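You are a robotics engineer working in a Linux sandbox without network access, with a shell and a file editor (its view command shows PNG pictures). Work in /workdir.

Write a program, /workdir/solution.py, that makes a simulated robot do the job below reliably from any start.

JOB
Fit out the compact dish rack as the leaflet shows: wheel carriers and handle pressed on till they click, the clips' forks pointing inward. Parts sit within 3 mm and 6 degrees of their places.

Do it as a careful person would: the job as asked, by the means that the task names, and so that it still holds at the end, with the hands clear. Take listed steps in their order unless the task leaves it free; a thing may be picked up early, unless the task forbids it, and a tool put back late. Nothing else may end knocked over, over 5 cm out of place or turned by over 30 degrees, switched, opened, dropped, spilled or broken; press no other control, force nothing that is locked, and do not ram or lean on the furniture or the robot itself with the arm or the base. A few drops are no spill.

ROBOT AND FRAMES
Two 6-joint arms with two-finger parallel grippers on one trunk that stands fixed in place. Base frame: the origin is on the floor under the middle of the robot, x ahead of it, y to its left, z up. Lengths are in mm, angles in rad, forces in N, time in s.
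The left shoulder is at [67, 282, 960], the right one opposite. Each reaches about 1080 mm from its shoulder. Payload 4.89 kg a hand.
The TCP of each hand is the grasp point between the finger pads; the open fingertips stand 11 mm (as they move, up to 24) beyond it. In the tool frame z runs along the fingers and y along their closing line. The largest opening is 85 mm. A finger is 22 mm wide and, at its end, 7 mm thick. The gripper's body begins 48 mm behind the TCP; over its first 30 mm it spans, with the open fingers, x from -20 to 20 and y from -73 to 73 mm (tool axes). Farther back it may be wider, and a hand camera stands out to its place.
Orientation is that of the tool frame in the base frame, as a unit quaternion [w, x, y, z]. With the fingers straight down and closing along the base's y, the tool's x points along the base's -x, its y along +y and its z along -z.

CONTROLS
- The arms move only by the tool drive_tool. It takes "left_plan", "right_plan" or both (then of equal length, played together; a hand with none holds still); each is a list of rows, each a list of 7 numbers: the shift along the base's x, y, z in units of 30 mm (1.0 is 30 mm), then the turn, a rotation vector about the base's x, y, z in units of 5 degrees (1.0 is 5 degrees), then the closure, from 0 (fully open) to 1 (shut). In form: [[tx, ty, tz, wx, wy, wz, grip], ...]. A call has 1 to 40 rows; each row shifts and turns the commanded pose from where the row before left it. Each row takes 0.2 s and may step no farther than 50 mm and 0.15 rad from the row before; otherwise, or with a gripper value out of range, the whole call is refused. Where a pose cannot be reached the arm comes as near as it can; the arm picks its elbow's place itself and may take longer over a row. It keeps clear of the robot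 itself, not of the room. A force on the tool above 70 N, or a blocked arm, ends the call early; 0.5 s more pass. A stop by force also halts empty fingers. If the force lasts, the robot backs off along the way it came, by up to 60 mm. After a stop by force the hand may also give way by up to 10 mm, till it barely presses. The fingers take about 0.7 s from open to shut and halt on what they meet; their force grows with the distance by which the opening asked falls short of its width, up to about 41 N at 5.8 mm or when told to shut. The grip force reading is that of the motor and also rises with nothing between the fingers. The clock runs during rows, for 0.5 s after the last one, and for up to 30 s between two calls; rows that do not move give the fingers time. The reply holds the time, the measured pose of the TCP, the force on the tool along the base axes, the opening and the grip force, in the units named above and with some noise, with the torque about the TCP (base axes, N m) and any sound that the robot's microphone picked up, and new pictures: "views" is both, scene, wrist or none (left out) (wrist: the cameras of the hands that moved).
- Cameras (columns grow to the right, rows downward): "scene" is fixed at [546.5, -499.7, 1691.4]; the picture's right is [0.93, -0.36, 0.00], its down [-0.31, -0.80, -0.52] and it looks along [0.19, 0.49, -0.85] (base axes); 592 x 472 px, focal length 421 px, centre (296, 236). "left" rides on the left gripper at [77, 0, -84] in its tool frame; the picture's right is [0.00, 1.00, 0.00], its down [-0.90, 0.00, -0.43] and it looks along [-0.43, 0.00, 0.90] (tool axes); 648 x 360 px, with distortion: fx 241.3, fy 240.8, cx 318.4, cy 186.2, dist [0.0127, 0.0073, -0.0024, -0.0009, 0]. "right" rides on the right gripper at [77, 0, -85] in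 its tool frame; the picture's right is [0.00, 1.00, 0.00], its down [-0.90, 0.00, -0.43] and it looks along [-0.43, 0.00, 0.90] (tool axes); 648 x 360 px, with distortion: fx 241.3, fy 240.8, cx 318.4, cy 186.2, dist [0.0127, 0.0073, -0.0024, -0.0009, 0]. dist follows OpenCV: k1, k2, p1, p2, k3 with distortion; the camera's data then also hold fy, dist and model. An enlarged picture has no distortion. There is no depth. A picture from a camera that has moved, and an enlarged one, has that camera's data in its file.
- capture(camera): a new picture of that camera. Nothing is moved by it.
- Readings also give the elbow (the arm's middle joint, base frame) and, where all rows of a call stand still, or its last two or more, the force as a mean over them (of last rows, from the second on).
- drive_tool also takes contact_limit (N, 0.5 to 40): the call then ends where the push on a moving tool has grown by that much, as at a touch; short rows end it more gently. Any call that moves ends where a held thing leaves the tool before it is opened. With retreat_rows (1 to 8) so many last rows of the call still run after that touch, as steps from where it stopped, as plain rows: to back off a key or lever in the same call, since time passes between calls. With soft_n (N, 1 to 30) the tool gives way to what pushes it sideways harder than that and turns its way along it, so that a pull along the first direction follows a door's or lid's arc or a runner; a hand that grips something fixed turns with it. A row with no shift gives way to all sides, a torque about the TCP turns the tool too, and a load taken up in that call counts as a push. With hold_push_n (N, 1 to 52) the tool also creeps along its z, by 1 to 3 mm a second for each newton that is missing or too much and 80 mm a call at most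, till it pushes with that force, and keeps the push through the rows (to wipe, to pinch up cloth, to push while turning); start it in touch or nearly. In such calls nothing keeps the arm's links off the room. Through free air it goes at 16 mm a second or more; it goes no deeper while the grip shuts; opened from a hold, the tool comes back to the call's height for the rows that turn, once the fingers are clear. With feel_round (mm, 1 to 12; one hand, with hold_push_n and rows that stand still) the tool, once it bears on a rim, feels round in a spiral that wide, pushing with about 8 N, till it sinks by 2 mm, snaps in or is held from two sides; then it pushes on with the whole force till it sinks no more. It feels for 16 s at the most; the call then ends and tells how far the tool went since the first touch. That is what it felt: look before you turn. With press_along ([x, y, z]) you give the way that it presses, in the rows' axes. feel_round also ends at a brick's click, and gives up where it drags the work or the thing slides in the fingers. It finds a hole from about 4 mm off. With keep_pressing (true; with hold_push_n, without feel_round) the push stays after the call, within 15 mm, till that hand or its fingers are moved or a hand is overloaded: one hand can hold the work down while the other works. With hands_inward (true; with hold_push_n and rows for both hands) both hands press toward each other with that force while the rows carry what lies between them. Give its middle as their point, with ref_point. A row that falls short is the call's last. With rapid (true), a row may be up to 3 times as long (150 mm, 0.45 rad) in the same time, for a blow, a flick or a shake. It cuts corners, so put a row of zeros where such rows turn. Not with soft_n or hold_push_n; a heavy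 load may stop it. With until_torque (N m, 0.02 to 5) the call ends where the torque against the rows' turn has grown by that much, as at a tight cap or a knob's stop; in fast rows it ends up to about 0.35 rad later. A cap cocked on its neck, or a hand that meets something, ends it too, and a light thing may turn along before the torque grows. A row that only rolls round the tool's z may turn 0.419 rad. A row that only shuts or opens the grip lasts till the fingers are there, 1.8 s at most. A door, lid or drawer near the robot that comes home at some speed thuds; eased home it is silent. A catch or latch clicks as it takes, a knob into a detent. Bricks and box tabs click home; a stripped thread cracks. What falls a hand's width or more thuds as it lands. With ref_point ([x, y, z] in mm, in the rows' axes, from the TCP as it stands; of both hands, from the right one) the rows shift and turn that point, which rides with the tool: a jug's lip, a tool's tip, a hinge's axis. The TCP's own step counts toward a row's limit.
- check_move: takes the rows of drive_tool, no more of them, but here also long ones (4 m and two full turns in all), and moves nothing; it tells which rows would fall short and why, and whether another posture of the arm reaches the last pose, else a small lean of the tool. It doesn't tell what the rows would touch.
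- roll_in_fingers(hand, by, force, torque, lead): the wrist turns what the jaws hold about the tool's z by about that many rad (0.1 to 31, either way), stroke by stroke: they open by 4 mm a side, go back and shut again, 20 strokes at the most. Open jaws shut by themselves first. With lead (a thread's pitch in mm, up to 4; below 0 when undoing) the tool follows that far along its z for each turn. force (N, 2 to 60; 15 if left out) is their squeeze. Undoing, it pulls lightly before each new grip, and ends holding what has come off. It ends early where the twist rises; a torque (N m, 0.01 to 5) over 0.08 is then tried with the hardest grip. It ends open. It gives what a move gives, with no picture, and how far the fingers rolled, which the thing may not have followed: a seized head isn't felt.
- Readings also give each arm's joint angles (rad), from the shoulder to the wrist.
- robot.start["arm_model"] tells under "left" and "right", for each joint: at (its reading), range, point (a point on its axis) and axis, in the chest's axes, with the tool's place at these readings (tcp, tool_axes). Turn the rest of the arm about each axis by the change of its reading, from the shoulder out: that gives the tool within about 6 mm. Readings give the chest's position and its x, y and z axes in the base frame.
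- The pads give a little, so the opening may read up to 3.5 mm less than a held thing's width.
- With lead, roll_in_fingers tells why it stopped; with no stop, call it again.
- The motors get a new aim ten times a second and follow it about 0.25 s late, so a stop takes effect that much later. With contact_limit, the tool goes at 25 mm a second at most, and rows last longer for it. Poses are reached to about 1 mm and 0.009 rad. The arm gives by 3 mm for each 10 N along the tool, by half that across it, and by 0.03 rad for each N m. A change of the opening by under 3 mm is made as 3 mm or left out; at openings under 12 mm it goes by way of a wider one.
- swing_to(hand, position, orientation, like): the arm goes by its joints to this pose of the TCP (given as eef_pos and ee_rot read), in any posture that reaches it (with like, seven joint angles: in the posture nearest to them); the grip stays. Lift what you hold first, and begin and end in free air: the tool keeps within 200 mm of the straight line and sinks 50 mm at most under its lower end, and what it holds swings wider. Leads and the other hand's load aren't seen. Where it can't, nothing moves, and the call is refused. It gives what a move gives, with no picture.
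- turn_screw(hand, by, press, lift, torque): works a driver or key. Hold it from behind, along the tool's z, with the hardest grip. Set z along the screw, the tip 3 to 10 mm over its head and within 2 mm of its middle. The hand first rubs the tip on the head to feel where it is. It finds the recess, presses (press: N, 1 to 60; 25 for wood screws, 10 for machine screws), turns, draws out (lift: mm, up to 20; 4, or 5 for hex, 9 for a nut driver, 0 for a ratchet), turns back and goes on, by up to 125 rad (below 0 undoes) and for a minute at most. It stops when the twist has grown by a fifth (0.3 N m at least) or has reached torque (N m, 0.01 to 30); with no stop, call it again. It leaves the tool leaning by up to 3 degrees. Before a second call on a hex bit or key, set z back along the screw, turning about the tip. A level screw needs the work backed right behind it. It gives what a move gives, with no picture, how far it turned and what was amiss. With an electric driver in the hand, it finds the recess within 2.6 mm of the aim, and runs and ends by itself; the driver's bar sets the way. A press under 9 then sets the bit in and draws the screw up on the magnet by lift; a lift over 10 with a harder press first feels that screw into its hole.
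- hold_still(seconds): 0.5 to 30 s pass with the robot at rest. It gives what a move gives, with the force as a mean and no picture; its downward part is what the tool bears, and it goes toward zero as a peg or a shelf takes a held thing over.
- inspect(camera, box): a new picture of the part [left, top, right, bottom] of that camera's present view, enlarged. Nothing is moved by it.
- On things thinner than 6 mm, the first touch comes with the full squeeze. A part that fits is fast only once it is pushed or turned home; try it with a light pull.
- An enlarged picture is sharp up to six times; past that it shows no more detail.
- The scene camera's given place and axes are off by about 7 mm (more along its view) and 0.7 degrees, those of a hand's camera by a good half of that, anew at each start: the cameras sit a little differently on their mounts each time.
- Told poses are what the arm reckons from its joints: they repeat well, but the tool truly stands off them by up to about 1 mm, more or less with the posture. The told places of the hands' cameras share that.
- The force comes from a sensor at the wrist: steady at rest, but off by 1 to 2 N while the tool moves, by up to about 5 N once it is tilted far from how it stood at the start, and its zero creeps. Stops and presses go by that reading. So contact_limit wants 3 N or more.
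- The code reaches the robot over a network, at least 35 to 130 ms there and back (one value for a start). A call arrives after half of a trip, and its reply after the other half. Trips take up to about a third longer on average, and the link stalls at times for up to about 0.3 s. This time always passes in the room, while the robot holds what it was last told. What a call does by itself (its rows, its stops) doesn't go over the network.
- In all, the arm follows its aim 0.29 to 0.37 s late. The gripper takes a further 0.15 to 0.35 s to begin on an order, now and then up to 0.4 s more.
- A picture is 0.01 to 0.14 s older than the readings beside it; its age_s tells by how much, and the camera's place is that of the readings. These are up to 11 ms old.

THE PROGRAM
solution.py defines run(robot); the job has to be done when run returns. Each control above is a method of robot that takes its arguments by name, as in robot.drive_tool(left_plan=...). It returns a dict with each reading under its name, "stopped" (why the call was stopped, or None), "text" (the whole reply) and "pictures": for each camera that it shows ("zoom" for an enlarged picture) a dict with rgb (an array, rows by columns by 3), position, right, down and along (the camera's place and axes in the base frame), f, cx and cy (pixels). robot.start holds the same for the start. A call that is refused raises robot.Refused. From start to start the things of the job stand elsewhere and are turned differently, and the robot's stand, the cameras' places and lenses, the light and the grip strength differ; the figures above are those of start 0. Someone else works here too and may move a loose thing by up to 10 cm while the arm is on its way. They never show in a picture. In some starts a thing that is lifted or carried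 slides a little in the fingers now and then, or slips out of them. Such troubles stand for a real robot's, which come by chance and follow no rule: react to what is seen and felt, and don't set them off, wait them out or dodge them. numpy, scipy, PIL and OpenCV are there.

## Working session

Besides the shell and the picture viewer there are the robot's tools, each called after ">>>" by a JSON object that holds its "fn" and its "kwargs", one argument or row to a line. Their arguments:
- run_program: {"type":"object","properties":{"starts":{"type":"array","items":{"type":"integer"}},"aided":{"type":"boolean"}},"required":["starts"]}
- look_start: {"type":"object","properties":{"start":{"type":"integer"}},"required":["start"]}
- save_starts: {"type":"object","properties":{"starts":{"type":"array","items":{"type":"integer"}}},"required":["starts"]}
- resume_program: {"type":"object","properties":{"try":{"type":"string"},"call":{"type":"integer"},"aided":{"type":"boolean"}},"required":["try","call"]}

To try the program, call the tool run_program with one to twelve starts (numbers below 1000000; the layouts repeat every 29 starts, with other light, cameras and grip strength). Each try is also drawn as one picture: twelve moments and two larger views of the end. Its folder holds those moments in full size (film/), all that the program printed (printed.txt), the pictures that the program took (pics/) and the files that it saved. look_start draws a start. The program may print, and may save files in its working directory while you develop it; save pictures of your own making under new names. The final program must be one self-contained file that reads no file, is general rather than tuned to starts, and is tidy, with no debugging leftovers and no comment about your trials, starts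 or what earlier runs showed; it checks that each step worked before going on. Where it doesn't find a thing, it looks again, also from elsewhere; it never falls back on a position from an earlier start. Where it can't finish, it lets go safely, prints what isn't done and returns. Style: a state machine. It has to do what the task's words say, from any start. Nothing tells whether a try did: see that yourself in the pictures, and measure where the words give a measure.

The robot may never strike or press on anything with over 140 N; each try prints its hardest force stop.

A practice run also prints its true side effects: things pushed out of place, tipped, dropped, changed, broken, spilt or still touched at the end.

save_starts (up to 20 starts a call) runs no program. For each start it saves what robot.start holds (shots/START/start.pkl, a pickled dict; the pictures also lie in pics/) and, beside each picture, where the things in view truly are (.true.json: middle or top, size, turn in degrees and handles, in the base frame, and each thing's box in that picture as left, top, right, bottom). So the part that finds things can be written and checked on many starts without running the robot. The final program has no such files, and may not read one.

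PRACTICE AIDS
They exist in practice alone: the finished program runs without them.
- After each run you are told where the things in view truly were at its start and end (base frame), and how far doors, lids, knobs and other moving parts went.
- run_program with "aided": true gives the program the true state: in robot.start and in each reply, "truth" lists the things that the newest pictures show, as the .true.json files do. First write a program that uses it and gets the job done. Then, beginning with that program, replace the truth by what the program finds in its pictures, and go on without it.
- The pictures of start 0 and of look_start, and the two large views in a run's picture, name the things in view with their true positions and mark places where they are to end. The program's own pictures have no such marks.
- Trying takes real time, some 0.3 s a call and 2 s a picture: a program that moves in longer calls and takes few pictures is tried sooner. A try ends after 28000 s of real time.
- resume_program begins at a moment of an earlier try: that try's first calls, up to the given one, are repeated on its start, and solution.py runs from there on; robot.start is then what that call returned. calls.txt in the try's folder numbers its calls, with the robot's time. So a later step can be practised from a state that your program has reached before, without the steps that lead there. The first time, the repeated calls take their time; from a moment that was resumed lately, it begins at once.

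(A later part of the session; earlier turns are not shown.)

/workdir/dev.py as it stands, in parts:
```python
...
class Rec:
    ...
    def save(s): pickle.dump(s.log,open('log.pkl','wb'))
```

>>> {"fn": "run_program", "kwargs": {
  "starts": [56,58,63,64,68,71,72,73,74,75,76,77],
  "aided": false
}}

```text
start 56: the program ran to its end; ended at 1636 s after 641 calls; force stops 0; side effects: none; picture: runs/027_start56/film.png
truly, at the start (base frame, mm): tine row middle [749.0, 409.0, 772.0], turned 4.0 degrees; tine row middle [809.0, 407.0, 772.0], turned -2.0 degrees; tine row middle [855.0, 417.0, 772.0], turned -1.0 degrees; tine row middle [904.0, 415.0, 772.0], turned 4.0 degrees; tine row middle [1103.0, 482.0, 772.0], turned -118.0 degrees; narrow cutlery basket middle [939.0, -316.0, 777.0], turned -83.0 degrees; basket divider middle [935.0, -155.0, 791.0], turned -7.0 degrees; basket divider middle [930.0, -194.0, 791.0], turned -7.0 degrees; basket divider middle [926.0, -231.0, 791.0], turned -7.0 degrees; stem glass clip middle [1045.0, -83.0, 749.0], turned 116.0 degrees; stem glass clip middle [748.0, -328.0, 749.0], turned 128.0 degrees; wheel carrier middle [708.0, -191.0, 750.0], turned 60.0 degrees; wheel carrier middle [647.0, -35.0, 750.0], turned 171.0 degrees; wheel carrier middle [807.0, -202.0, 750.0], turned 2.0 degrees; wheel carrier middle [856.0, -170.0, 763.0], turned 0.0 degrees; rack handle middle [689.0, 364.0, 749.0], turned -78.0 degrees
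truly, at the end (base frame, mm): tine row middle [824.0, 135.0, 800.0], turned 90.0 degrees; tine row middle [824.0, 56.0, 800.0], turned 90.0 degrees; tine row middle [824.0, 96.0, 800.0], turned 90.0 degrees; tine row middle [824.0, 175.0, 800.0], turned 90.0 degrees; tine row middle [824.0, 215.0, 800.0], turned -90.0 degrees; narrow cutlery basket middle [823.0, -15.0, 805.0], turned -90.0 degrees; basket divider middle [824.0, -15.0, 818.0], turned 90.0 degrees; basket divider middle [870.0, -16.0, 818.0], turned 90.0 degrees; basket divider middle [776.0, -15.0, 818.0], turned 90.0 degrees; stem glass clip middle [922.0, 115.0, 853.0], turned -90.0 degrees; stem glass clip middle [922.0, 196.0, 853.0], turned -90.0 degrees; wheel carrier middle [888.0, -87.0, 779.0], turned -90.0 degrees; wheel carrier middle [888.0, 275.0, 779.0], turned -90.0 degrees; wheel carrier middle [760.0, 275.0, 779.0], turned -92.0 degrees; wheel carrier middle [760.0, -87.0, 779.0], turned 90.0 degrees; rack handle middle [706.0, 94.0, 856.0], turned 89.0 degrees
Trouble: the left hand was stopped as it rose
Trouble: the tine row slipped out
The rack is fitted out.

start 58: the program ran to its end; ended at 1570 s after 669 calls; force stops 0; side effects: none; picture: runs/027_start58/film.png
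truly, at the start (base frame, mm): tine row middle [704.0, 398.0, 772.0], turned -4.0 degrees; tine row middle [782.0, 368.0, 772.0], turned 165.0 degrees; tine row middle [1006.0, 211.0, 772.0], turned -3.0 degrees; tine row middle [882.0, 378.0, 772.0], turned 7.0 degrees; tine row middle [955.0, 326.0, 772.0], turned 179.0 degrees; narrow cutlery basket middle [921.0, -364.0, 777.0], turned 109.0 degrees; basket divider middle [885.0, -192.0, 791.0], turned 0.0 degrees; basket divider middle [885.0, -232.0, 791.0], turned 0.0 degrees; basket divider middle [885.0, -269.0, 791.0], turned 0.0 degrees; stem glass clip middle [609.0, -54.0, 749.0], turned 150.0 degrees; stem glass clip middle [1074.0, -176.0, 749.0], turned -117.0 degrees; wheel carrier middle [657.0, -219.0, 750.0], turned -121.0 degrees; wheel carrier middle [690.0, -354.0, 750.0], turned 78.0 degrees; wheel carrier middle [966.0, -50.0, 750.0], turned -2.0 degrees; wheel carrier middle [748.0, -226.0, 763.0], turned -8.0 degrees; rack handle middle [649.0, 342.0, 754.0], turned -101.0 degrees
truly, at the end (base frame, mm): tine row middle [776.0, 87.0, 800.0], turned -90.0 degrees; tine row middle [775.0, 6.0, 800.0], turned -90.0 degrees; tine row middle [775.0, 167.0, 800.0], turned -90.0 degrees; tine row middle [775.0, 46.0, 800.0], turned 90.0 degrees; tine row middle [775.0, 126.0, 800.0], turned -90.0 degrees; narrow cutlery basket middle [776.0, -65.0, 805.0], turned 90.0 degrees; basket divider middle [823.0, -65.0, 818.0], turned -90.0 degrees; basket divider middle [729.0, -65.0, 818.0], turned -90.0 degrees; basket divider middle [776.0, -64.0, 818.0], turned -90.0 degrees; stem glass clip middle [873.0, 146.0, 853.0], turned -90.0 degrees; stem glass clip middle [873.0, 67.0, 853.0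], turned -90.0 degrees; wheel carrier middle [712.0, 226.0, 779.0], turned -90.0 degrees; wheel carrier middle [840.0, 226.0, 779.0], turned -90.0 degrees; wheel carrier middle [839.0, -136.0, 779.0], turned -90.0 degrees; wheel carrier middle [711.0, -136.0, 779.0], turned -90.0 degrees; rack handle middle [657.0, 45.0, 856.0], turned 90.0 degrees
Trouble: the wheel carrier slipped out
Trouble: the tine row slipped out
Trouble: the left hand was stopped as it rose
The rack is fitted out.

start 63: the program ran to its end; ended at 2228 s after 820 calls; force stops 0; side effects: none; picture: runs/027_start63/film.png
truly, at the start (base frame, mm): tine row middle [700.0, 433.0, 772.0], turned -2.0 degrees; tine row middle [761.0, 393.0, 772.0], turned -2.0 degrees; tine row middle [835.0, 415.0, 772.0], turned -4.0 degrees; tine row middle [951.0, 275.0, 772.0], turned -169.0 degrees; tine row middle [1069.0, 439.0, 772.0], turned -118.0 degrees; narrow cutlery basket middle [880.0, -326.0, 777.0], turned -87.0 degrees; basket divider middle [934.0, -139.0, 791.0], turned -4.0 degrees; basket divider middle [931.0, -179.0, 791.0], turned -4.0 degrees; basket divider middle [928.0, -216.0, 791.0], turned -4.0 degrees; stem glass clip middle [635.0, -178.0, 749.0], turned -1.0 degrees; stem glass clip middle [713.0, -327.0, 749.0], turned -107.0 degrees; wheel carrier middle [696.0, -217.0, 763.0], turned -15.0 degrees; wheel carrier middle [965.0, -16.0, 750.0], turned 47.0 degrees; wheel carrier middle [758.0, -179.0, 763.0], turned -9.0 degrees; wheel carrier middle [845.0, -188.0, 763.0], turned -28.0 degrees; rack handle middle [645.0, 362.0, 749.0], turned -92.0 degrees
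truly, at the end (base frame, mm): tine row middle [776.0, 135.0, 800.0], turned 90.0 degrees; tine row middle [775.0, 55.0, 800.0], turned 90.0 degrees; tine row middle [775.0, 95.0, 800.0], turned 90.0 degrees; tine row middle [775.0, 175.0, 800.0], turned -90.0 degrees; tine row middle [776.0, 216.0, 800.0], turned -91.0 degrees; narrow cutlery basket middle [775.0, -16.0, 805.0], turned -90.0 degrees; basket divider middle [822.0, -16.0, 818.0], turned 90.0 degrees; basket divider middle [728.0, -15.0, 818.0], turned -90.0 degrees; basket divider middle [775.0, -16.0, 818.0], turned -90.0 degrees; stem glass clip middle [874.0, 195.0, 853.0], turned -91.0 degrees; stem glass clip middle [873.0, 115.0, 853.0], turned -90.0 degrees; wheel carrier middle [710.0, -87.0, 779.0], turned -91.0 degrees; wheel carrier middle [712.0, 275.0, 779.0], turned -90.0 degrees; wheel carrier middle [838.0, -88.0, 779.0], turned -90.0 degrees; wheel carrier middle [840.0, 274.0, 780.0], turned -91.0 degrees; rack handle middle [657.0, 94.0, 856.0], turned 90.0 degrees
Trouble: the fingertips didn't find the top of the wheel carrier
Trouble: the tine row slipped out
Trouble: the tine row slipped out
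Trouble: the right hand was stopped as it rose
The rack is fitted out.

start 64: the program ran to its end; ended at 1116 s after 485 calls; force stops 0; side effects: none; picture: runs/027_start64/film.png
truly, at the start (base frame, mm): tine row middle [709.0, 359.0, 772.0], turned 0.0 degrees; tine row middle [753.0, 353.0, 772.0], turned -1.0 degrees; tine row middle [801.0, 384.0, 772.0], turned -1.0 degrees; tine row middle [987.0, 332.0, 772.0], turned 4.0 degrees; tine row middle [873.0, 370.0, 772.0], turned 4.0 degrees; narrow cutlery basket middle [903.0, -373.0, 777.0], turned -104.0 degrees; basket divider middle [877.0, -193.0, 791.0], turned -3.0 degrees; basket divider middle [875.0, -233.0, 791.0], turned -3.0 degrees; basket divider middle [873.0, -270.0, 791.0], turned -3.0 degrees; stem glass clip middle [795.0, -252.0, 749.0], turned 170.0 degrees; stem glass clip middle [614.0, -386.0, 749.0], turned -28.0 degrees; wheel carrier middle [638.0, -288.0, 750.0], turned 136.0 degrees; wheel carrier middle [714.0, -245.0, 763.0], turned -5.0 degrees; wheel carrier middle [754.0, -217.0, 763.0], turned 0.0 degrees; wheel carrier middle [991.0, -123.0, 750.0], turned -24.0 degrees; rack handle middle [639.0, 325.0, 749.0], turned -83.0 degrees
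truly, at the end (base frame, mm): tine row middle [775.0, 86.0, 800.0], turned 90.0 degrees; tine row middle [775.0, 46.0, 800.0], turned 90.0 degrees; tine row middle [775.0, 6.0, 800.0], turned 90.0 degrees; tine row middle [776.0, 166.0, 800.0], turned 90.0 degrees; tine row middle [776.0, 126.0, 800.0], turned 90.0 degrees; narrow cutlery basket middle [775.0, -66.0, 805.0], turned -90.0 degrees; basket divider middle [822.0, -65.0, 818.0], turned -90.0 degrees; basket divider middle [775.0, -65.0, 818.0], turned -91.0 degrees; basket divider middle [728.0, -65.0, 818.0], turned -91.0 degrees; stem glass clip middle [873.0, 66.0, 853.0], turned -90.0 degrees; stem glass clip middle [874.0, 146.0, 853.0], turned -91.0 degrees; wheel carrier middle [712.0, 226.0, 779.0], turned -90.0 degrees; wheel carrier middle [838.0, -137.0, 779.0], turned -90.0 degrees; wheel carrier middle [710.0, -136.0, 779.0], turned 90.0 degrees; wheel carrier middle [840.0, 225.0, 779.0], turned -90.0 degrees; rack handle middle [657.0, 45.0, 856.0], turned -90.0 degrees
Trouble: the fingers missed the basket
The rack is fitted out.

start 68: the program ran to its end; ended at 989 s after 455 calls; force stops 0; side effects: none; picture: runs/027_start68/film.png
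truly, at the start (base frame, mm): tine row middle [704.0, 308.0, 772.0], turned 2.0 degrees; tine row middle [761.0, 307.0, 772.0], turned -3.0 degrees; tine row middle [862.0, 315.0, 772.0], turned 4.0 degrees; tine row middle [1039.0, 366.0, 772.0], turned -11.0 degrees; tine row middle [945.0, 212.0, 772.0], turned -1.0 degrees; narrow cutlery basket middle [898.0, -425.0, 777.0], turned -95.0 degrees; basket divider middle [878.0, -241.0, 791.0], turned -2.0 degrees; basket divider middle [877.0, -281.0, 791.0], turned -2.0 degrees; basket divider middle [876.0, -318.0, 791.0], turned -2.0 degrees; stem glass clip middle [727.0, -361.0, 749.0], turned -65.0 degrees; stem glass clip middle [645.0, -415.0, 749.0], turned -32.0 degrees; wheel carrier middle [618.0, -168.0, 763.0], turned 7.0 degrees; wheel carrier middle [636.0, -289.0, 763.0], turned -16.0 degrees; wheel carrier middle [791.0, -315.0, 763.0], turned -5.0 degrees; wheel carrier middle [988.0, -241.0, 750.0], turned 178.0 degrees; rack handle middle [638.0, 336.0, 754.0], turned -95.0 degrees
truly, at the end (base frame, mm): tine row middle [775.0, -4.0, 800.0], turned 90.0 degrees; tine row middle [775.0, -44.0, 800.0], turned 90.0 degrees; tine row middle [775.0, 36.0, 800.0], turned 90.0 degrees; tine row middle [776.0, 116.0, 800.0], turned -90.0 degrees; tine row middle [775.0, 76.0, 800.0], turned 90.0 degrees; narrow cutlery basket middle [777.0, -115.0, 805.0], turned -90.0 degrees; basket divider middle [824.0, -114.0, 818.0], turned -90.0 degrees; basket divider middle [777.0, -114.0, 818.0], turned -90.0 degrees; basket divider middle [730.0, -114.0, 818.0], turned -90.0 degrees; stem glass clip middle [874.0, 16.0, 853.0], turned -90.0 degrees; stem glass clip middle [874.0, 96.0, 853.0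], turned -90.0 degrees; wheel carrier middle [840.0, 175.0, 779.0], turned 90.0 degrees; wheel carrier middle [712.0, 175.0, 779.0], turned -90.0 degrees; wheel carrier middle [712.0, -187.0, 779.0], turned -90.0 degrees; wheel carrier middle [840.0, -187.0, 779.0], turned -90.0 degrees; rack handle middle [658.0, -6.0, 856.0], turned 90.0 degrees
Trouble: the fingers missed the clip
The rack is fitted out.

start 71: the program ran to its end; ended at 1209 s after 523 calls; force stops 0; side effects: none; picture: runs/027_start71/film.png
truly, at the start (base frame, mm): tine row middle [678.0, 381.0, 772.0], turned 3.0 degrees; tine row middle [757.0, 394.0, 772.0], turned 1.0 degrees; tine row middle [882.0, 384.0, 772.0], turned -3.0 degrees; tine row middle [973.0, 171.0, 772.0], turned 1.0 degrees; tine row middle [1011.0, 425.0, 772.0], turned 164.0 degrees; narrow cutlery basket middle [865.0, -358.0, 777.0], turned -80.0 degrees; basket divider middle [874.0, -189.0, 791.0], turned -1.0 degrees; basket divider middle [873.0, -229.0, 791.0], turned -1.0 degrees; basket divider middle [873.0, -266.0, 791.0], turned -1.0 degrees; stem glass clip middle [604.0, -375.0, 749.0], turned -165.0 degrees; stem glass clip middle [717.0, -378.0, 749.0], turned -104.0 degrees; wheel carrier middle [636.0, -215.0, 750.0], turned 133.0 degrees; wheel carrier middle [712.0, -237.0, 763.0], turned 8.0 degrees; wheel carrier middle [1032.0, -252.0, 750.0], turned 24.0 degrees; wheel carrier middle [787.0, -228.0, 763.0], turned -3.0 degrees; rack handle middle [604.0, 120.0, 749.0], turned 97.0 degrees
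truly, at the end (base frame, mm): tine row middle [775.0, 6.0, 800.0], turned 90.0 degrees; tine row middle [775.0, 46.0, 800.0], turned 90.0 degrees; tine row middle [775.0, 87.0, 800.0], turned 90.0 degrees; tine row middle [775.0, 126.0, 800.0], turned 90.0 degrees; tine row middle [775.0, 167.0, 800.0], turned 90.0 degrees; narrow cutlery basket middle [775.0, -66.0, 805.0], turned -90.0 degrees; basket divider middle [775.0, -67.0, 818.0], turned -90.0 degrees; basket divider middle [822.0, -67.0, 818.0], turned -90.0 degrees; basket divider middle [727.0, -65.0, 818.0], turned -90.0 degrees; stem glass clip middle [873.0, 146.0, 853.0], turned -90.0 degrees; stem glass clip middle [873.0, 66.0, 853.0], turned -90.0 degrees; wheel carrier middle [711.0, 226.0, 780.0], turned -91.0 degrees; wheel carrier middle [839.0, -136.0, 779.0], turned 90.0 degrees; wheel carrier middle [839.0, 226.0, 779.0], turned -91.0 degrees; wheel carrier middle [711.0, -136.0, 779.0], turned 90.0 degrees; rack handle middle [657.0, 45.0, 856.0], turned 90.0 degrees
The rack is fitted out.

start 72: the program ran to its end; ended at 1110 s after 476 calls; force stops 0; side effects: none; picture: runs/027_start72/film.png
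truly, at the start (base frame, mm): tine row middle [698.0, 382.0, 772.0], turned -1.0 degrees; tine row middle [763.0, 355.0, 772.0], turned 3.0 degrees; tine row middle [809.0, 357.0, 772.0], turned 0.0 degrees; tine row middle [855.0, 368.0, 772.0], turned -4.0 degrees; tine row middle [915.0, 356.0, 772.0], turned 0.0 degrees; narrow cutlery basket middle [904.0, -357.0, 777.0], turned -83.0 degrees; basket divider middle [886.0, -197.0, 791.0], turned -12.0 degrees; basket divider middle [878.0, -236.0, 791.0], turned -12.0 degrees; basket divider middle [870.0, -272.0, 791.0], turned -12.0 degrees; stem glass clip middle [948.0, -113.0, 749.0], turned -2.0 degrees; stem glass clip middle [771.0, -360.0, 749.0], turned 157.0 degrees; wheel carrier middle [624.0, -230.0, 763.0], turned -2.0 degrees; wheel carrier middle [700.0, -261.0, 750.0], turned 177.0 degrees; wheel carrier middle [763.0, -211.0, 763.0], turned 4.0 degrees; wheel carrier middle [803.0, -233.0, 763.0], turned -1.0 degrees; rack handle middle [637.0, 334.0, 749.0], turned -93.0 degrees
truly, at the end (base frame, mm): tine row middle [775.0, 46.0, 800.0], turned 90.0 degrees; tine row middle [775.0, 126.0, 800.0], turned 90.0 degrees; tine row middle [775.0, 166.0, 800.0], turned 90.0 degrees; tine row middle [775.0, 86.0, 800.0], turned -90.0 degrees; tine row middle [775.0, 6.0, 800.0], turned 90.0 degrees; narrow cutlery basket middle [775.0, -66.0, 805.0], turned -90.0 degrees; basket divider middle [822.0, -67.0, 818.0], turned -90.0 degrees; basket divider middle [729.0, -66.0, 818.0], turned -89.0 degrees; basket divider middle [775.0, -66.0, 818.0], turned -90.0 degrees; stem glass clip middle [873.0, 146.0, 853.0], turned -91.0 degrees; stem glass clip middle [873.0, 66.0, 853.0], turned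 -89.0 degrees; wheel carrier middle [840.0, 225.0, 779.0], turned 90.0 degrees; wheel carrier middle [712.0, 225.0, 780.0], turned -90.0 degrees; wheel carrier middle [711.0, -137.0, 779.0], turned 90.0 degrees; wheel carrier middle [839.0, -137.0, 780.0], turned 90.0 degrees; rack handle middle [657.0, 44.0, 856.0], turned 90.0 degrees
Trouble: the fingers met something above the wheel carrier
The rack is fitted out.

start 73: the program ran to its end; ended at 1101 s after 494 calls; force stops 0; side effects: none; picture: runs/027_start73/film.png
truly, at the start (base frame, mm): tine row middle [967.0, 297.0, 772.0], turned -174.0 degrees; tine row middle [802.0, 301.0, 772.0], turned 3.0 degrees; tine row middle [859.0, 294.0, 772.0], turned -6.0 degrees; tine row middle [913.0, 303.0, 772.0], turned 3.0 degrees; tine row middle [1018.0, 72.0, 772.0], turned 164.0 degrees; narrow cutlery basket middle [871.0, -429.0, 777.0], turned -89.0 degrees; basket divider middle [935.0, -242.0, 791.0], turned 0.0 degrees; basket divider middle [935.0, -282.0, 791.0], turned 0.0 degrees; basket divider middle [935.0, -319.0, 791.0], turned 0.0 degrees; stem glass clip middle [1016.0, -204.0, 749.0], turned 98.0 degrees; stem glass clip middle [684.0, -446.0, 749.0], turned -56.0 degrees; wheel carrier middle [646.0, -82.0, 750.0], turned 38.0 degrees; wheel carrier middle [733.0, -273.0, 763.0], turned -17.0 degrees; wheel carrier middle [662.0, -341.0, 750.0], turned 1.0 degrees; wheel carrier middle [828.0, -260.0, 750.0], turned -98.0 degrees; rack handle middle [691.0, 326.0, 749.0], turned 178.0 degrees
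truly, at the end (base frame, mm): tine row middle [825.0, -45.0, 800.0], turned -90.0 degrees; tine row middle [826.0, 75.0, 800.0], turned 90.0 degrees; tine row middle [825.0, -5.0, 800.0], turned -90.0 degrees; tine row middle [825.0, 35.0, 800.0], turned 90.0 degrees; tine row middle [825.0, 116.0, 800.0], turned 90.0 degrees; narrow cutlery basket middle [825.0, -116.0, 805.0], turned -91.0 degrees; basket divider middle [872.0, -117.0, 818.0], turned 89.0 degrees; basket divider middle [778.0, -115.0, 818.0], turned -91.0 degrees; basket divider middle [825.0, -116.0, 818.0], turned -91.0 degrees; stem glass clip middle [923.0, 95.0, 853.0], turned -89.0 degrees; stem glass clip middle [923.0, 15.0, 853.0], turned -90.0 degrees; wheel carrier middle [761.0, -187.0, 779.0], turned -90.0 degrees; wheel carrier middle [889.0, -187.0, 779.0], turned -91.0 degrees; wheel carrier middle [889.0, 175.0, 779.0], turned -90.0 degrees; wheel carrier middle [761.0, 175.0, 779.0], turned -90.0 degrees; rack handle middle [707.0, -6.0, 856.0], turned -89.0 degrees
The rack is fitted out.

start 74: the program ran to its end; ended at 1220 s after 524 calls; force stops 0; side effects: none; picture: runs/027_start74/film.png
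truly, at the start (base frame, mm): tine row middle [697.0, 357.0, 772.0], turned 1.0 degrees; tine row middle [757.0, 362.0, 772.0], turned 0.0 degrees; tine row middle [810.0, 379.0, 772.0], turned -6.0 degrees; tine row middle [876.0, 380.0, 772.0], turned 9.0 degrees; tine row middle [1027.0, 403.0, 772.0], turned -132.0 degrees; narrow cutlery basket middle [871.0, -379.0, 777.0], turned -91.0 degrees; basket divider middle [888.0, -184.0, 791.0], turned 5.0 degrees; basket divider middle [891.0, -224.0, 791.0], turned 5.0 degrees; basket divider middle [894.0, -261.0, 791.0], turned 5.0 degrees; stem glass clip middle [750.0, -217.0, 749.0], turned -26.0 degrees; stem glass clip middle [724.0, -391.0, 749.0], turned 117.0 degrees; wheel carrier middle [592.0, -107.0, 750.0], turned 41.0 degrees; wheel carrier middle [982.0, -254.0, 750.0], turned -170.0 degrees; wheel carrier middle [645.0, -239.0, 750.0], turned -57.0 degrees; wheel carrier middle [988.0, -69.0, 750.0], turned 180.0 degrees; rack handle middle [634.0, 437.0, 749.0], turned -111.0 degrees
truly, at the end (base frame, mm): tine row middle [774.0, 86.0, 800.0], turned 90.0 degrees; tine row middle [774.0, 6.0, 800.0], turned 90.0 degrees; tine row middle [774.0, 46.0, 800.0], turned -90.0 degrees; tine row middle [774.0, 126.0, 800.0], turned 90.0 degrees; tine row middle [774.0, 166.0, 800.0], turned -90.0 degrees; narrow cutlery basket middle [775.0, -67.0, 805.0], turned -90.0 degrees; basket divider middle [822.0, -67.0, 818.0], turned -90.0 degrees; basket divider middle [728.0, -67.0, 818.0], turned -90.0 degrees; basket divider middle [775.0, -67.0, 818.0], turned -90.0 degrees; stem glass clip middle [872.0, 66.0, 853.0], turned -90.0 degrees; stem glass clip middle [872.0, 146.0, 853.0],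 turned -90.0 degrees; wheel carrier middle [710.0, -137.0, 779.0], turned -90.0 degrees; wheel carrier middle [710.0, 225.0, 779.0], turned -90.0 degrees; wheel carrier middle [838.0, -137.0, 779.0], turned -90.0 degrees; wheel carrier middle [838.0, 225.0, 779.0], turned -90.0 degrees; rack handle middle [656.0, 44.0, 856.0], turned 90.0 degrees
The rack is fitted out.

start 75: the program ran to its end; ended at 1298 s after 540 calls; force stops 0; side effects: none; picture: runs/027_start75/film.png
truly, at the start (base frame, mm): tine row middle [701.0, 481.0, 772.0], turned -4.0 degrees; tine row middle [756.0, 456.0, 772.0], turned -5.0 degrees; tine row middle [811.0, 459.0, 772.0], turned -2.0 degrees; tine row middle [873.0, 467.0, 772.0], turned 0.0 degrees; tine row middle [932.0, 475.0, 772.0], turned 170.0 degrees; narrow cutlery basket middle [886.0, -261.0, 777.0], turned -82.0 degrees; basket divider middle [883.0, -101.0, 791.0], turned -4.0 degrees; basket divider middle [880.0, -141.0, 791.0], turned -4.0 degrees; basket divider middle [877.0, -178.0, 791.0], turned -4.0 degrees; stem glass clip middle [953.0, 10.0, 749.0], turned 144.0 degrees; stem glass clip middle [673.0, -291.0, 749.0], turned 87.0 degrees; wheel carrier middle [621.0, -151.0, 750.0], turned -17.0 degrees; wheel carrier middle [701.0, -171.0, 763.0], turned -10.0 degrees; wheel carrier middle [999.0, -135.0, 750.0], turned -81.0 degrees; wheel carrier middle [779.0, -146.0, 763.0], turned -10.0 degrees; rack handle middle [601.0, 347.0, 749.0], turned 79.0 degrees
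truly, at the end (base frame, mm): tine row middle [774.0, 106.0, 800.0], turned 90.0 degrees; tine row middle [774.0, 146.0, 800.0], turned -90.0 degrees; tine row middle [774.0, 226.0, 800.0], turned 90.0 degrees; tine row middle [775.0, 186.0, 800.0], turned 90.0 degrees; tine row middle [775.0, 266.0, 800.0], turned 90.0 degrees; narrow cutlery basket middle [774.0, 35.0, 805.0], turned -90.0 degrees; basket divider middle [774.0, 34.0, 818.0], turned 90.0 degrees; basket divider middle [727.0, 35.0, 818.0], turned 90.0 degrees; basket divider middle [822.0, 34.0, 818.0], turned 90.0 degrees; stem glass clip middle [872.0, 166.0, 853.0], turned -90.0 degrees; stem glass clip middle [872.0, 246.0, 853.0], turned -90.0 degrees; wheel carrier middle [839.0, 325.0, 779.0], turned -90.0 degrees; wheel carrier middle [838.0, -37.0, 779.0], turned -89.0 degrees; wheel carrier middle [711.0, 325.0, 779.0], turned -90.0 degrees; wheel carrier middle [710.0, -37.0, 779.0], turned -90.0 degrees; rack handle middle [656.0, 144.0, 856.0], turned -90.0 degrees
The rack is fitted out.

start 76: the program ran to its end; ended at 1347 s after 589 calls; force stops 0; side effects: none; picture: runs/027_start76/film.png
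truly, at the start (base frame, mm): tine row middle [688.0, 291.0, 772.0], turned 6.0 degrees; tine row middle [758.0, 255.0, 772.0], turned 1.0 degrees; tine row middle [805.0, 266.0, 772.0], turned -3.0 degrees; tine row middle [865.0, 256.0, 772.0], turned 3.0 degrees; tine row middle [984.0, 313.0, 772.0], turned -53.0 degrees; narrow cutlery basket middle [805.0, -467.0, 777.0], turned -89.0 degrees; basket divider middle [903.0, -291.0, 791.0], turned -14.0 degrees; basket divider middle [893.0, -329.0, 791.0], turned -14.0 degrees; basket divider middle [884.0, -365.0, 791.0], turned -14.0 degrees; stem glass clip middle [983.0, -204.0, 749.0], turned 108.0 degrees; stem glass clip middle [668.0, -447.0, 749.0], turned -178.0 degrees; wheel carrier middle [613.0, -72.0, 750.0], turned 173.0 degrees; wheel carrier middle [653.0, -316.0, 750.0], turned -147.0 degrees; wheel carrier middle [773.0, -348.0, 750.0], turned -62.0 degrees; wheel carrier middle [967.0, -48.0, 750.0], turned -42.0 degrees; rack handle middle [632.0, 273.0, 754.0], turned -98.0 degrees
truly, at the end (base frame, mm): tine row middle [775.0, -53.0, 800.0], turned 90.0 degrees; tine row middle [775.0, -94.0, 800.0], turned 90.0 degrees; tine row middle [776.0, 26.0, 800.0], turned 90.0 degrees; tine row middle [775.0, -14.0, 800.0], turned 90.0 degrees; tine row middle [777.0, 66.0, 800.0], turned -90.0 degrees; narrow cutlery basket middle [776.0, -166.0, 805.0], turned -90.0 degrees; basket divider middle [823.0, -167.0, 818.0], turned -90.0 degrees; basket divider middle [775.0, -166.0, 818.0], turned -90.0 degrees; basket divider middle [729.0, -166.0, 818.0], turned -90.0 degrees; stem glass clip middle [874.0, 46.0, 853.0], turned -90.0 degrees; stem glass clip middle [874.0, -34.0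, 853.0], turned -91.0 degrees; wheel carrier middle [840.0, 125.0, 779.0], turned -90.0 degrees; wheel carrier middle [711.0, -236.0, 779.0], turned -90.0 degrees; wheel carrier middle [712.0, 126.0, 779.0], turned -90.0 degrees; wheel carrier middle [839.0, -237.0, 779.0], turned -90.0 degrees; rack handle middle [657.0, -55.0, 856.0], turned 90.0 degrees
The rack is fitted out.

start 77: the program ran to its end; ended at 1912 s after 737 calls; force stops 0; side effects: none; picture: runs/027_start77/film.png
truly, at the start (base frame, mm): tine row middle [808.0, 424.0, 772.0], turned 10.0 degrees; tine row middle [749.0, 406.0, 772.0], turned 178.0 degrees; tine row middle [1054.0, 370.0, 772.0], turned -18.0 degrees; tine row middle [899.0, 434.0, 772.0], turned -12.0 degrees; tine row middle [978.0, 397.0, 772.0], turned -3.0 degrees; narrow cutlery basket middle [893.0, -323.0, 777.0], turned -89.0 degrees; basket divider middle [937.0, -148.0, 791.0], turned -3.0 degrees; basket divider middle [935.0, -188.0, 791.0], turned -3.0 degrees; basket divider middle [933.0, -224.0, 791.0], turned -3.0 degrees; stem glass clip middle [732.0, -268.0, 749.0], turned -99.0 degrees; stem glass clip middle [697.0, -330.0, 749.0], turned 34.0 degrees; wheel carrier middle [702.0, -162.0, 763.0], turned -4.0 degrees; wheel carrier middle [746.0, -169.0, 763.0], turned -3.0 degrees; wheel carrier middle [824.0, -184.0, 750.0], turned -53.0 degrees; wheel carrier middle [1039.0, -162.0, 750.0], turned -175.0 degrees; rack handle middle [688.0, 441.0, 754.0], turned -98.0 degrees
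truly, at the end (base frame, mm): tine row middle [826.0, 136.0, 800.0], turned 90.0 degrees; tine row middle [826.0, 56.0, 800.0], turned -90.0 degrees; tine row middle [827.0, 216.0, 800.0], turned 90.0 degrees; tine row middle [826.0, 97.0, 800.0], turned -90.0 degrees; tine row middle [826.0, 177.0, 800.0], turned 90.0 degrees; narrow cutlery basket middle [825.0, -14.0, 805.0], turned -90.0 degrees; basket divider middle [826.0, -15.0, 818.0], turned 91.0 degrees; basket divider middle [873.0, -15.0, 818.0], turned 90.0 degrees; basket divider middle [779.0, -14.0, 818.0], turned 90.0 degrees; stem glass clip middle [924.0, 117.0, 853.0], turned -90.0 degrees; stem glass clip middle [924.0, 197.0, 853.0], turned -90.0 degrees; wheel carrier middle [762.0, 276.0, 779.0], turned -90.0 degrees; wheel carrier middle [889.0, -86.0, 780.0], turned -90.0 degrees; wheel carrier middle [890.0, 276.0, 779.0], turned -90.0 degrees; wheel carrier middle [761.0, -86.0, 780.0], turned -91.0 degrees; rack handle middle [708.0, 95.0, 856.0], turned 90.0 degrees
The rack is fitted out.
```

```bash
cd /workdir; for s in 56 58 63; do echo "=== $s"; grep -c "HEARD snap" runs/027_start$s/log.txt; grep -E -B5 "TROUBLE" runs/027_start$s/log.txt | grep -v "== " | cut -c1-230; done; grep -l EXCEPTION runs/027_*/log.txt; for d in runs/027_*; do echo -n "$d $(grep -c 'HEARD snap' $d/log.txt) $(grep -c 'HEARD.*thud' $d/log.txt) $(grep 'real time' $d/log.txt | cut -d' ' -f2-6); "; done
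```

```text
=== 56
5
[128]     look#16 wheel carrier shift [-0.56 -0.71 -0.34] rot [-0.    0.02  0.11] support 0.98 n 199
[133]     down off [-0.24 -0.   -0.66] 0.2deg F [ 0.4 -0.1  0.6] M [0.01 0.06 0.02] w 46.4  
[134]     table off [-0.24 -0.1  -5.36] 0.2deg F [ 0.4 -0.3  1.3] M [0.07 0.05 0.03] w 46.4 contact 
[136]     shut off [-0.14 -0.   -2.86] 0.2deg F [0.3 0.1 0.3] M [-0.01  0.07 -0.02] w 36.0  
[137] TROUBLE the left hand was stopped as it rose
--
[262]     down off [-0.85 -0.1  -0.14] 0.2deg F [0.2 0.5 0.4] M [-0.07  0.02  0.  ] w 22.3  
[263]     shut off [-0.95 -0.1  -0.24] 0.1deg F [0.2 0.3 0.7] M [-0.08  0.03  0.  ] w 11.9  
[265]     HEARD thud stopped in row 10 (left hand): the held thing left the tool; the commanded pose is now the measured one
[265] TROUBLE the tine row slipped out
=== 58
5
[101]     down off [-0.19 -0.05  0.02] 0.3deg F [ 0.6  0.8 -0.2] M [-0.12  0.09  0.03] w 40.0  
[102]     table off [-0.19 -0.05 -4.38] 0.3deg F [0.6 0.6 0.4] M [-0.1   0.08  0.01] w 40.0 contact 
[104]     shut off [-0.09 -0.05 -2.28] 0.3deg F [ 1.1  0.8 -0.3] M [-0.14  0.16 -0.02] w 29.9  
[106]     HEARD thud stopped in row 10 (right hand): the held thing left the tool; the commanded pose is now the measured one
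[106] TROUBLE the wheel carrier slipped out
--
[262]     down off [-0.04  0.26  0.37] 0.3deg F [-0.3  1.  -0.8] M [-0.09 -0.07  0.02] w 22.0  
[263]     shut off [-0.04  0.26  0.27] 0.3deg F [-0.4  0.7  0.6] M [-0.21 -0.01  0.01] w 11.9  
[265]     HEARD thud stopped in row 19 (left hand): the held thing left the tool; the commanded pose is now the measured one
[265] TROUBLE the tine row slipped out
--
[593]     look#75 handle shift [ 0.42  1.14 -0.02] rot [-0.    0.01 -0.45] support 0.94 n 109
[598]     down off [-0.53  0.4  -0.28] 0.2deg F [-0.6 -0.1 -1.2] M [ 0.03 -0.12  0.02] w 28.4  
[599]     shut off [-0.53  0.4  -0.28] 0.2deg F [-0.4  0.2 -1. ] M [-0.02 -0.11  0.01] w 18.0  
[600] TROUBLE the left hand was stopped as it rose
=== 63
5
[211] MOVE wheel carrier right r1(966,-24) > r1(966,-54) w0 tilt 15/15 cost 19.4
[213]     look#17 wheel carrier shift [-0.98 -0.71 -0.41] rot [ 0.    0.   -0.12] support 0.94 n 165
[217]     touch off [-0.02  0.45  3.95] 0.3deg F [ 0.  -0.5  0. ] M [ 0.07 -0.01  0.01] w 0.0 contact 
[217] TROUBLE the fingertips didn't find the top of the wheel carrier
--
[464]     look#38 tine row shift [ 3.46  0.6  -0.54] rot [ 0.01  0.02 -0.26] support 0.94 n 178
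[467]     down off [0.16 0.45 0.1 ] 0.2deg F [0.  0.3 0.7] M [-0.05 -0.01  0.01] w 21.7  
[468]     shut off [0.16 0.45 0.1 ] 0.3deg F [0.  0.4 0.8] M [-0.11  0.02  0.01] w 12.0  
[470] TROUBLE the tine row slipped out
--
[534]     look#47 tine row shift [ 3.07 -1.38  0.16] rot [ 0.   -0.03 -0.55] support 0.91 n 116
[539]     down off [-0.67  0.03 -0.01] 0.5deg F [0.  0.7 1.2] M [-0.1   0.05 -0.01] w 22.0  
[540]     shut off [-0.67  0.03  0.19] 0.5deg F [0.5 0.6 1.2] M [-0.12  0.01  0.  ] w 12.0  
[542] TROUBLE the tine row slipped out
--
[589]     look#52 basket shift [-0.95 -1.07 -2.58] rot [ 0.04  0.12 -0.31] support 0.98 n 566
[594]     down off [-0.48  0.22 -0.28] 0.5deg F [ 0.4 -0.5  0.6] M [0.06 0.05 0.03] w 14.8  
[595]     shut off [-0.38  0.22 -0.18] 0.5deg F [ 0.1 -0.7  0.6] M [0.11 0.03 0.03] w 2.9  
[596] TROUBLE the right hand was stopped as it rose
runs/027_start56 5 1 real time 5838 cpu 404; runs/027_start58 5 2 real time 5767 cpu 509; runs/027_start63 5 0 real time 7395 cpu 883; runs/027_start64 5 0 real time 3891 cpu 236; runs/027_start68 5 0 real time 3410 cpu 151; runs/027_start71 5 0 real time 4428 cpu 220; runs/027_start72 5 0 real time 3878 cpu 225; runs/027_start73 5 0 real time 3796 cpu 182; runs/027_start74 5 0 real time 4323 cpu 219; runs/027_start75 5 0 real time 4785 cpu 258; runs/027_start76 5 0 real time 4831 cpu 231; runs/027_start77 5 0 real time 6682 cpu 572; 
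```

```bash
cd /workdir && for s in 64 68 72; do echo "=== $s"; grep -E -B7 -A40 "TROUBLE" runs/027_start$s/log.txt | grep -v -E "== |fitted|aligned" | cut -c1-260 | head -9; done
```

```text
=== 64
[272] MOVE basket right r0(904,-368) > S0 w3 tilt 0/0 cost 0.3
[274]     look#43 basket shift [-0.1   0.18 -0.46] rot [ 0.01 -0.01  0.09] support 0.52 n 563
[277]     down off [ 0.25 -0.13  0.11] 0.1deg F [-0.2 -0.3  1.3] M [ 0.07 -0.02  0.01] w 14.8  
[278]     shut off [ 0.35 -0.03  0.21] 0.1deg F [-0.7  0.3  1.3] M [-0.1  -0.11 -0.02] w 7.6  
[278] TROUBLE the fingers missed the basket
[304] stock {} clip.r0(623,-369)0.78 divi.r0^(873,-231)0.77 divi.r0^(876,-191)0.77 divi.r0^(871,-271)0.73 hand.r4(652,325)0.64 bask.r0(843,-352)0.60 clip.r0(790,-272)0.52
[304] MOVE basket right r0(843,-352) > S0 w3 tilt 0/0 cost 0.3
[306]     look#44 basket shift [ 0.34 -0.4  -1.93] rot [ 0.03  0.04 -0.06] support 0.87 n 562
[311]     down off [-0.32 -0.55 -0.05] 0.3deg F [-0.1 -0.5  1.4] M [0.1  0.01 0.  ] w 14.8  
=== 68
[327] MOVE clip right r0(743,-351) > S0 w20 tilt 30/30 cost 5.1
[329]     look#56 clip shift [ 0.9  -0.8  -0.33] rot [-0.    0.02  0.11] support 1.00 n 98
[334]     down off [-0.54 -0.29 -0.  ] 0.5deg F [-1.  -0.8  2.3] M [ 0.01 -0.02  0.1 ] w 29.6  
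[335]     table off [-0.54 -0.19 -2.  ] 0.5deg F [-0.1 -0.5  2.5] M [0.01 0.04 0.1 ] w 29.6 contact 
[337]     shut off [-0.54 -0.29 -0.9 ] 0.5deg F [-0.3 -0.4  1.3] M [ 0.   -0.01  0.1 ] w 0.0  
[337] TROUBLE the fingers missed the clip
[363] stock {} hand.r0(636,336)0.68 clip.r0(652,-397)0.60 clip.r0(791,-285)0.54
[363] MOVE clip right r0(791,-285) > S0 w20 tilt 30/30 cost 5.1
[365]     look#57 clip shift [ 2.01 -0.49 -0.07] rot [-0.    0.01  0.34] support 0.97 n 98
=== 72
[98]     look#11 wheel carrier shift [ 0.08 -0.89  1.27] rot [-0.16  0.65  0.15] support 0.88 n 200
[98] MOVE wheel carrier right r1(675,-259) > r0(638,-222) w36 tilt 30/60 cost 8.1
[100]     look#12 wheel carrier shift [ 1.42 -0.78 -0.25] rot [-0.    0.    0.18] support 0.98 n 190
[105]     down off [ 0.07 -0.53 15.11] 0.2deg F [0.1 0.  0.3] M [ 0.06  0.02 -0.03] w 46.4 contact 
[105] TROUBLE the fingers met something above the wheel carrier
[130] stock {} divi.r0^(885,-195)0.80 tine.r0(853,368)0.76 divi.r0^(876,-234)0.76 tine.r0(807,356)0.73 whee.r1(704,-382)0.73 tine.r0(761,354)0.73 clip.r0(947,-92)0.73 divi.r0^(868,-273)0.72 tine.r0(696,381)0.72 tine.r0(914,355)0.71 hand.r1(650,333)0.68 bask.r0
[130] MOVE wheel carrier right r1(704,-382) > r1(700,-318) w36 tilt 0/0 cost 12.1
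[132]     look#13 wheel carrier shift [ 2.08 -0.16 -0.79] rot [-0.   -0.    0.22] support 0.92 n 198
[135]     down off [0.21 0.63 0.14] 0.3deg F [-0.2 -0.3  0.2] M [ 0.03 -0.01  0.01] w 46.4  
```

```bash
cd /workdir && grep -E "^ *137[ :.]" runs/027_start56/calls.txt | cut -c1-300; grep -E "^ *600[ :.]" runs/027_start58/calls.txt | cut -c1-300; grep -E "^ *596[ :.]" runs/027_start63/calls.txt | cut -c1-300; head -3 runs/027_start56/calls.txt | cut -c1-300; grep -E "MOVE|TROUBLE|touch|dragged" runs/027_start63/log.txt | cut -c1-150 | head -24; python3 - <<'E'
from PIL import Image
fs=['runs/027_start64/look043.jpg','runs/027_start64/trouble279.jpg','runs/027_start72/look012.jpg','runs/027_start72/trouble106.jpg']
W=Image.new('RGB',(1300,900))
for k,f in enumerate(fs):
    im=Image.open(f); 
    if 'trouble' in f: im=im.crop((250,130,550,370)).resize((562,450))
    W.paste(im,(650*(k%2),450*(k//2)))
W.save('/tmp/s.png')
E
```

```text
137 318.9 s drive_tool
600 1382.2 s drive_tool
596 1682.8 s drive_tool
1 5.8 s drive_tool
2 7.8 s drive_tool
3 8.0 s inspect
[24] MOVE wheel carrier right r0(695,-216) > S0 w36 tilt 0/0 cost 1.2
[50] MOVE wheel carrier right r0(757,-178) > S1 w36 tilt 0/0 cost 2.1
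[75] MOVE wheel carrier right r0(844,-188) > r0(730,-150) w36 tilt 0/0 cost 5.4
[92] MOVE wheel carrier left r0(729,-150) > S3 w36 tilt 0/0 cost 1.7
[116] MOVE wheel carrier right r1(980,0) > r1(972,-28) w0 tilt 25/25 cost 19.6
[122]     touch off [ 0.06 -0.12 -0.5 ] 0.2deg F [-0.8  0.7  0.1] M [-0.08 -0.15 -0.05] w 0.0 contact 
[123]     dragged off [ 0.47  0.93 -0.5 ] 0.6deg F [-0.1  2.1  5. ] M [ 0.02 -0.04 -0.03] w 0.0  
[147] MOVE wheel carrier right r1(972,-26) > r1(972,-56) w0 tilt 20/20 cost 19.6
[154]     touch off [-0.1   0.62 -1.11] 0.2deg F [-0.4  0.3  0.9] M [-0.06 -0.05 -0.01] w 0.0 contact 
[155]     dragged off [-0.02  1.52 -1.11] 0.3deg F [-1.6  1.8  5.8] M [ 0.01 -0.07 -0.03] w 0.0  
[179] MOVE wheel carrier right r1(973,-54) > r1(965,-25) w0 tilt 20/20 cost 19.5
[186]     touch off [ 0.51 -0.21 -0.86] 0.1deg F [-0.1 -0.1  0.7] M [ 0.04 -0.03  0.  ] w 0.0 contact 
[187]     dragged off [ 1.13 -0.45 -0.96] 0.3deg F [ 0.4 -0.8  3.6] M [-0.08 -0.06 -0.02] w 0.0  
[211] MOVE wheel carrier right r1(966,-24) > r1(966,-54) w0 tilt 15/15 cost 19.4
[217]     touch off [-0.02  0.45  3.95] 0.3deg F [ 0.  -0.5  0. ] M [ 0.07 -0.01  0.01] w 0.0 contact 
[217] TROUBLE the fingertips didn't find the top of the wheel carrier
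[242] MOVE wheel carrier right r1(967,-24) > r1(967,-54) w0 tilt 20/20 cost 19.4
[249]     touch off [-0.43  0.81 -0.3 ] 0.2deg F [-0.3  0.3  1. ] M [-0.03 -0.06  0.  ] w 0.0 contact 
[250]     dragged off [-0.62  1.29 -0.4 ] 0.2deg F [0.2 2.7 4.4] M [-0.12 -0.01 -0.06] w 0.0  
[274] MOVE wheel carrier right r1(968,-50) > r1(968,-20) w0 tilt 20/20 cost 19.5
[279]     touch off [-0.37  0.11 -1.28] 0.2deg F [0.4 0.3 1.1] M [-0.01  0.01  0.01] w 0.0 contact 
[280]     dragged off [ 0.14 -0.09 -1.48] 0.2deg F [-1.7 -1.2  5.1] M [ 0.   -0.1   0.01] w 0.0  
[304] MOVE wheel carrier right r1(969,-20) > r1(969,-50) w0 tilt 20/20 cost 19.5
[311]     touch off [ 0.3  -0.16 -1.13] 0.3deg F [-0.2  0.2  0.6] M [-0.05 -0.03 -0.01] w 0.0 contact 
```

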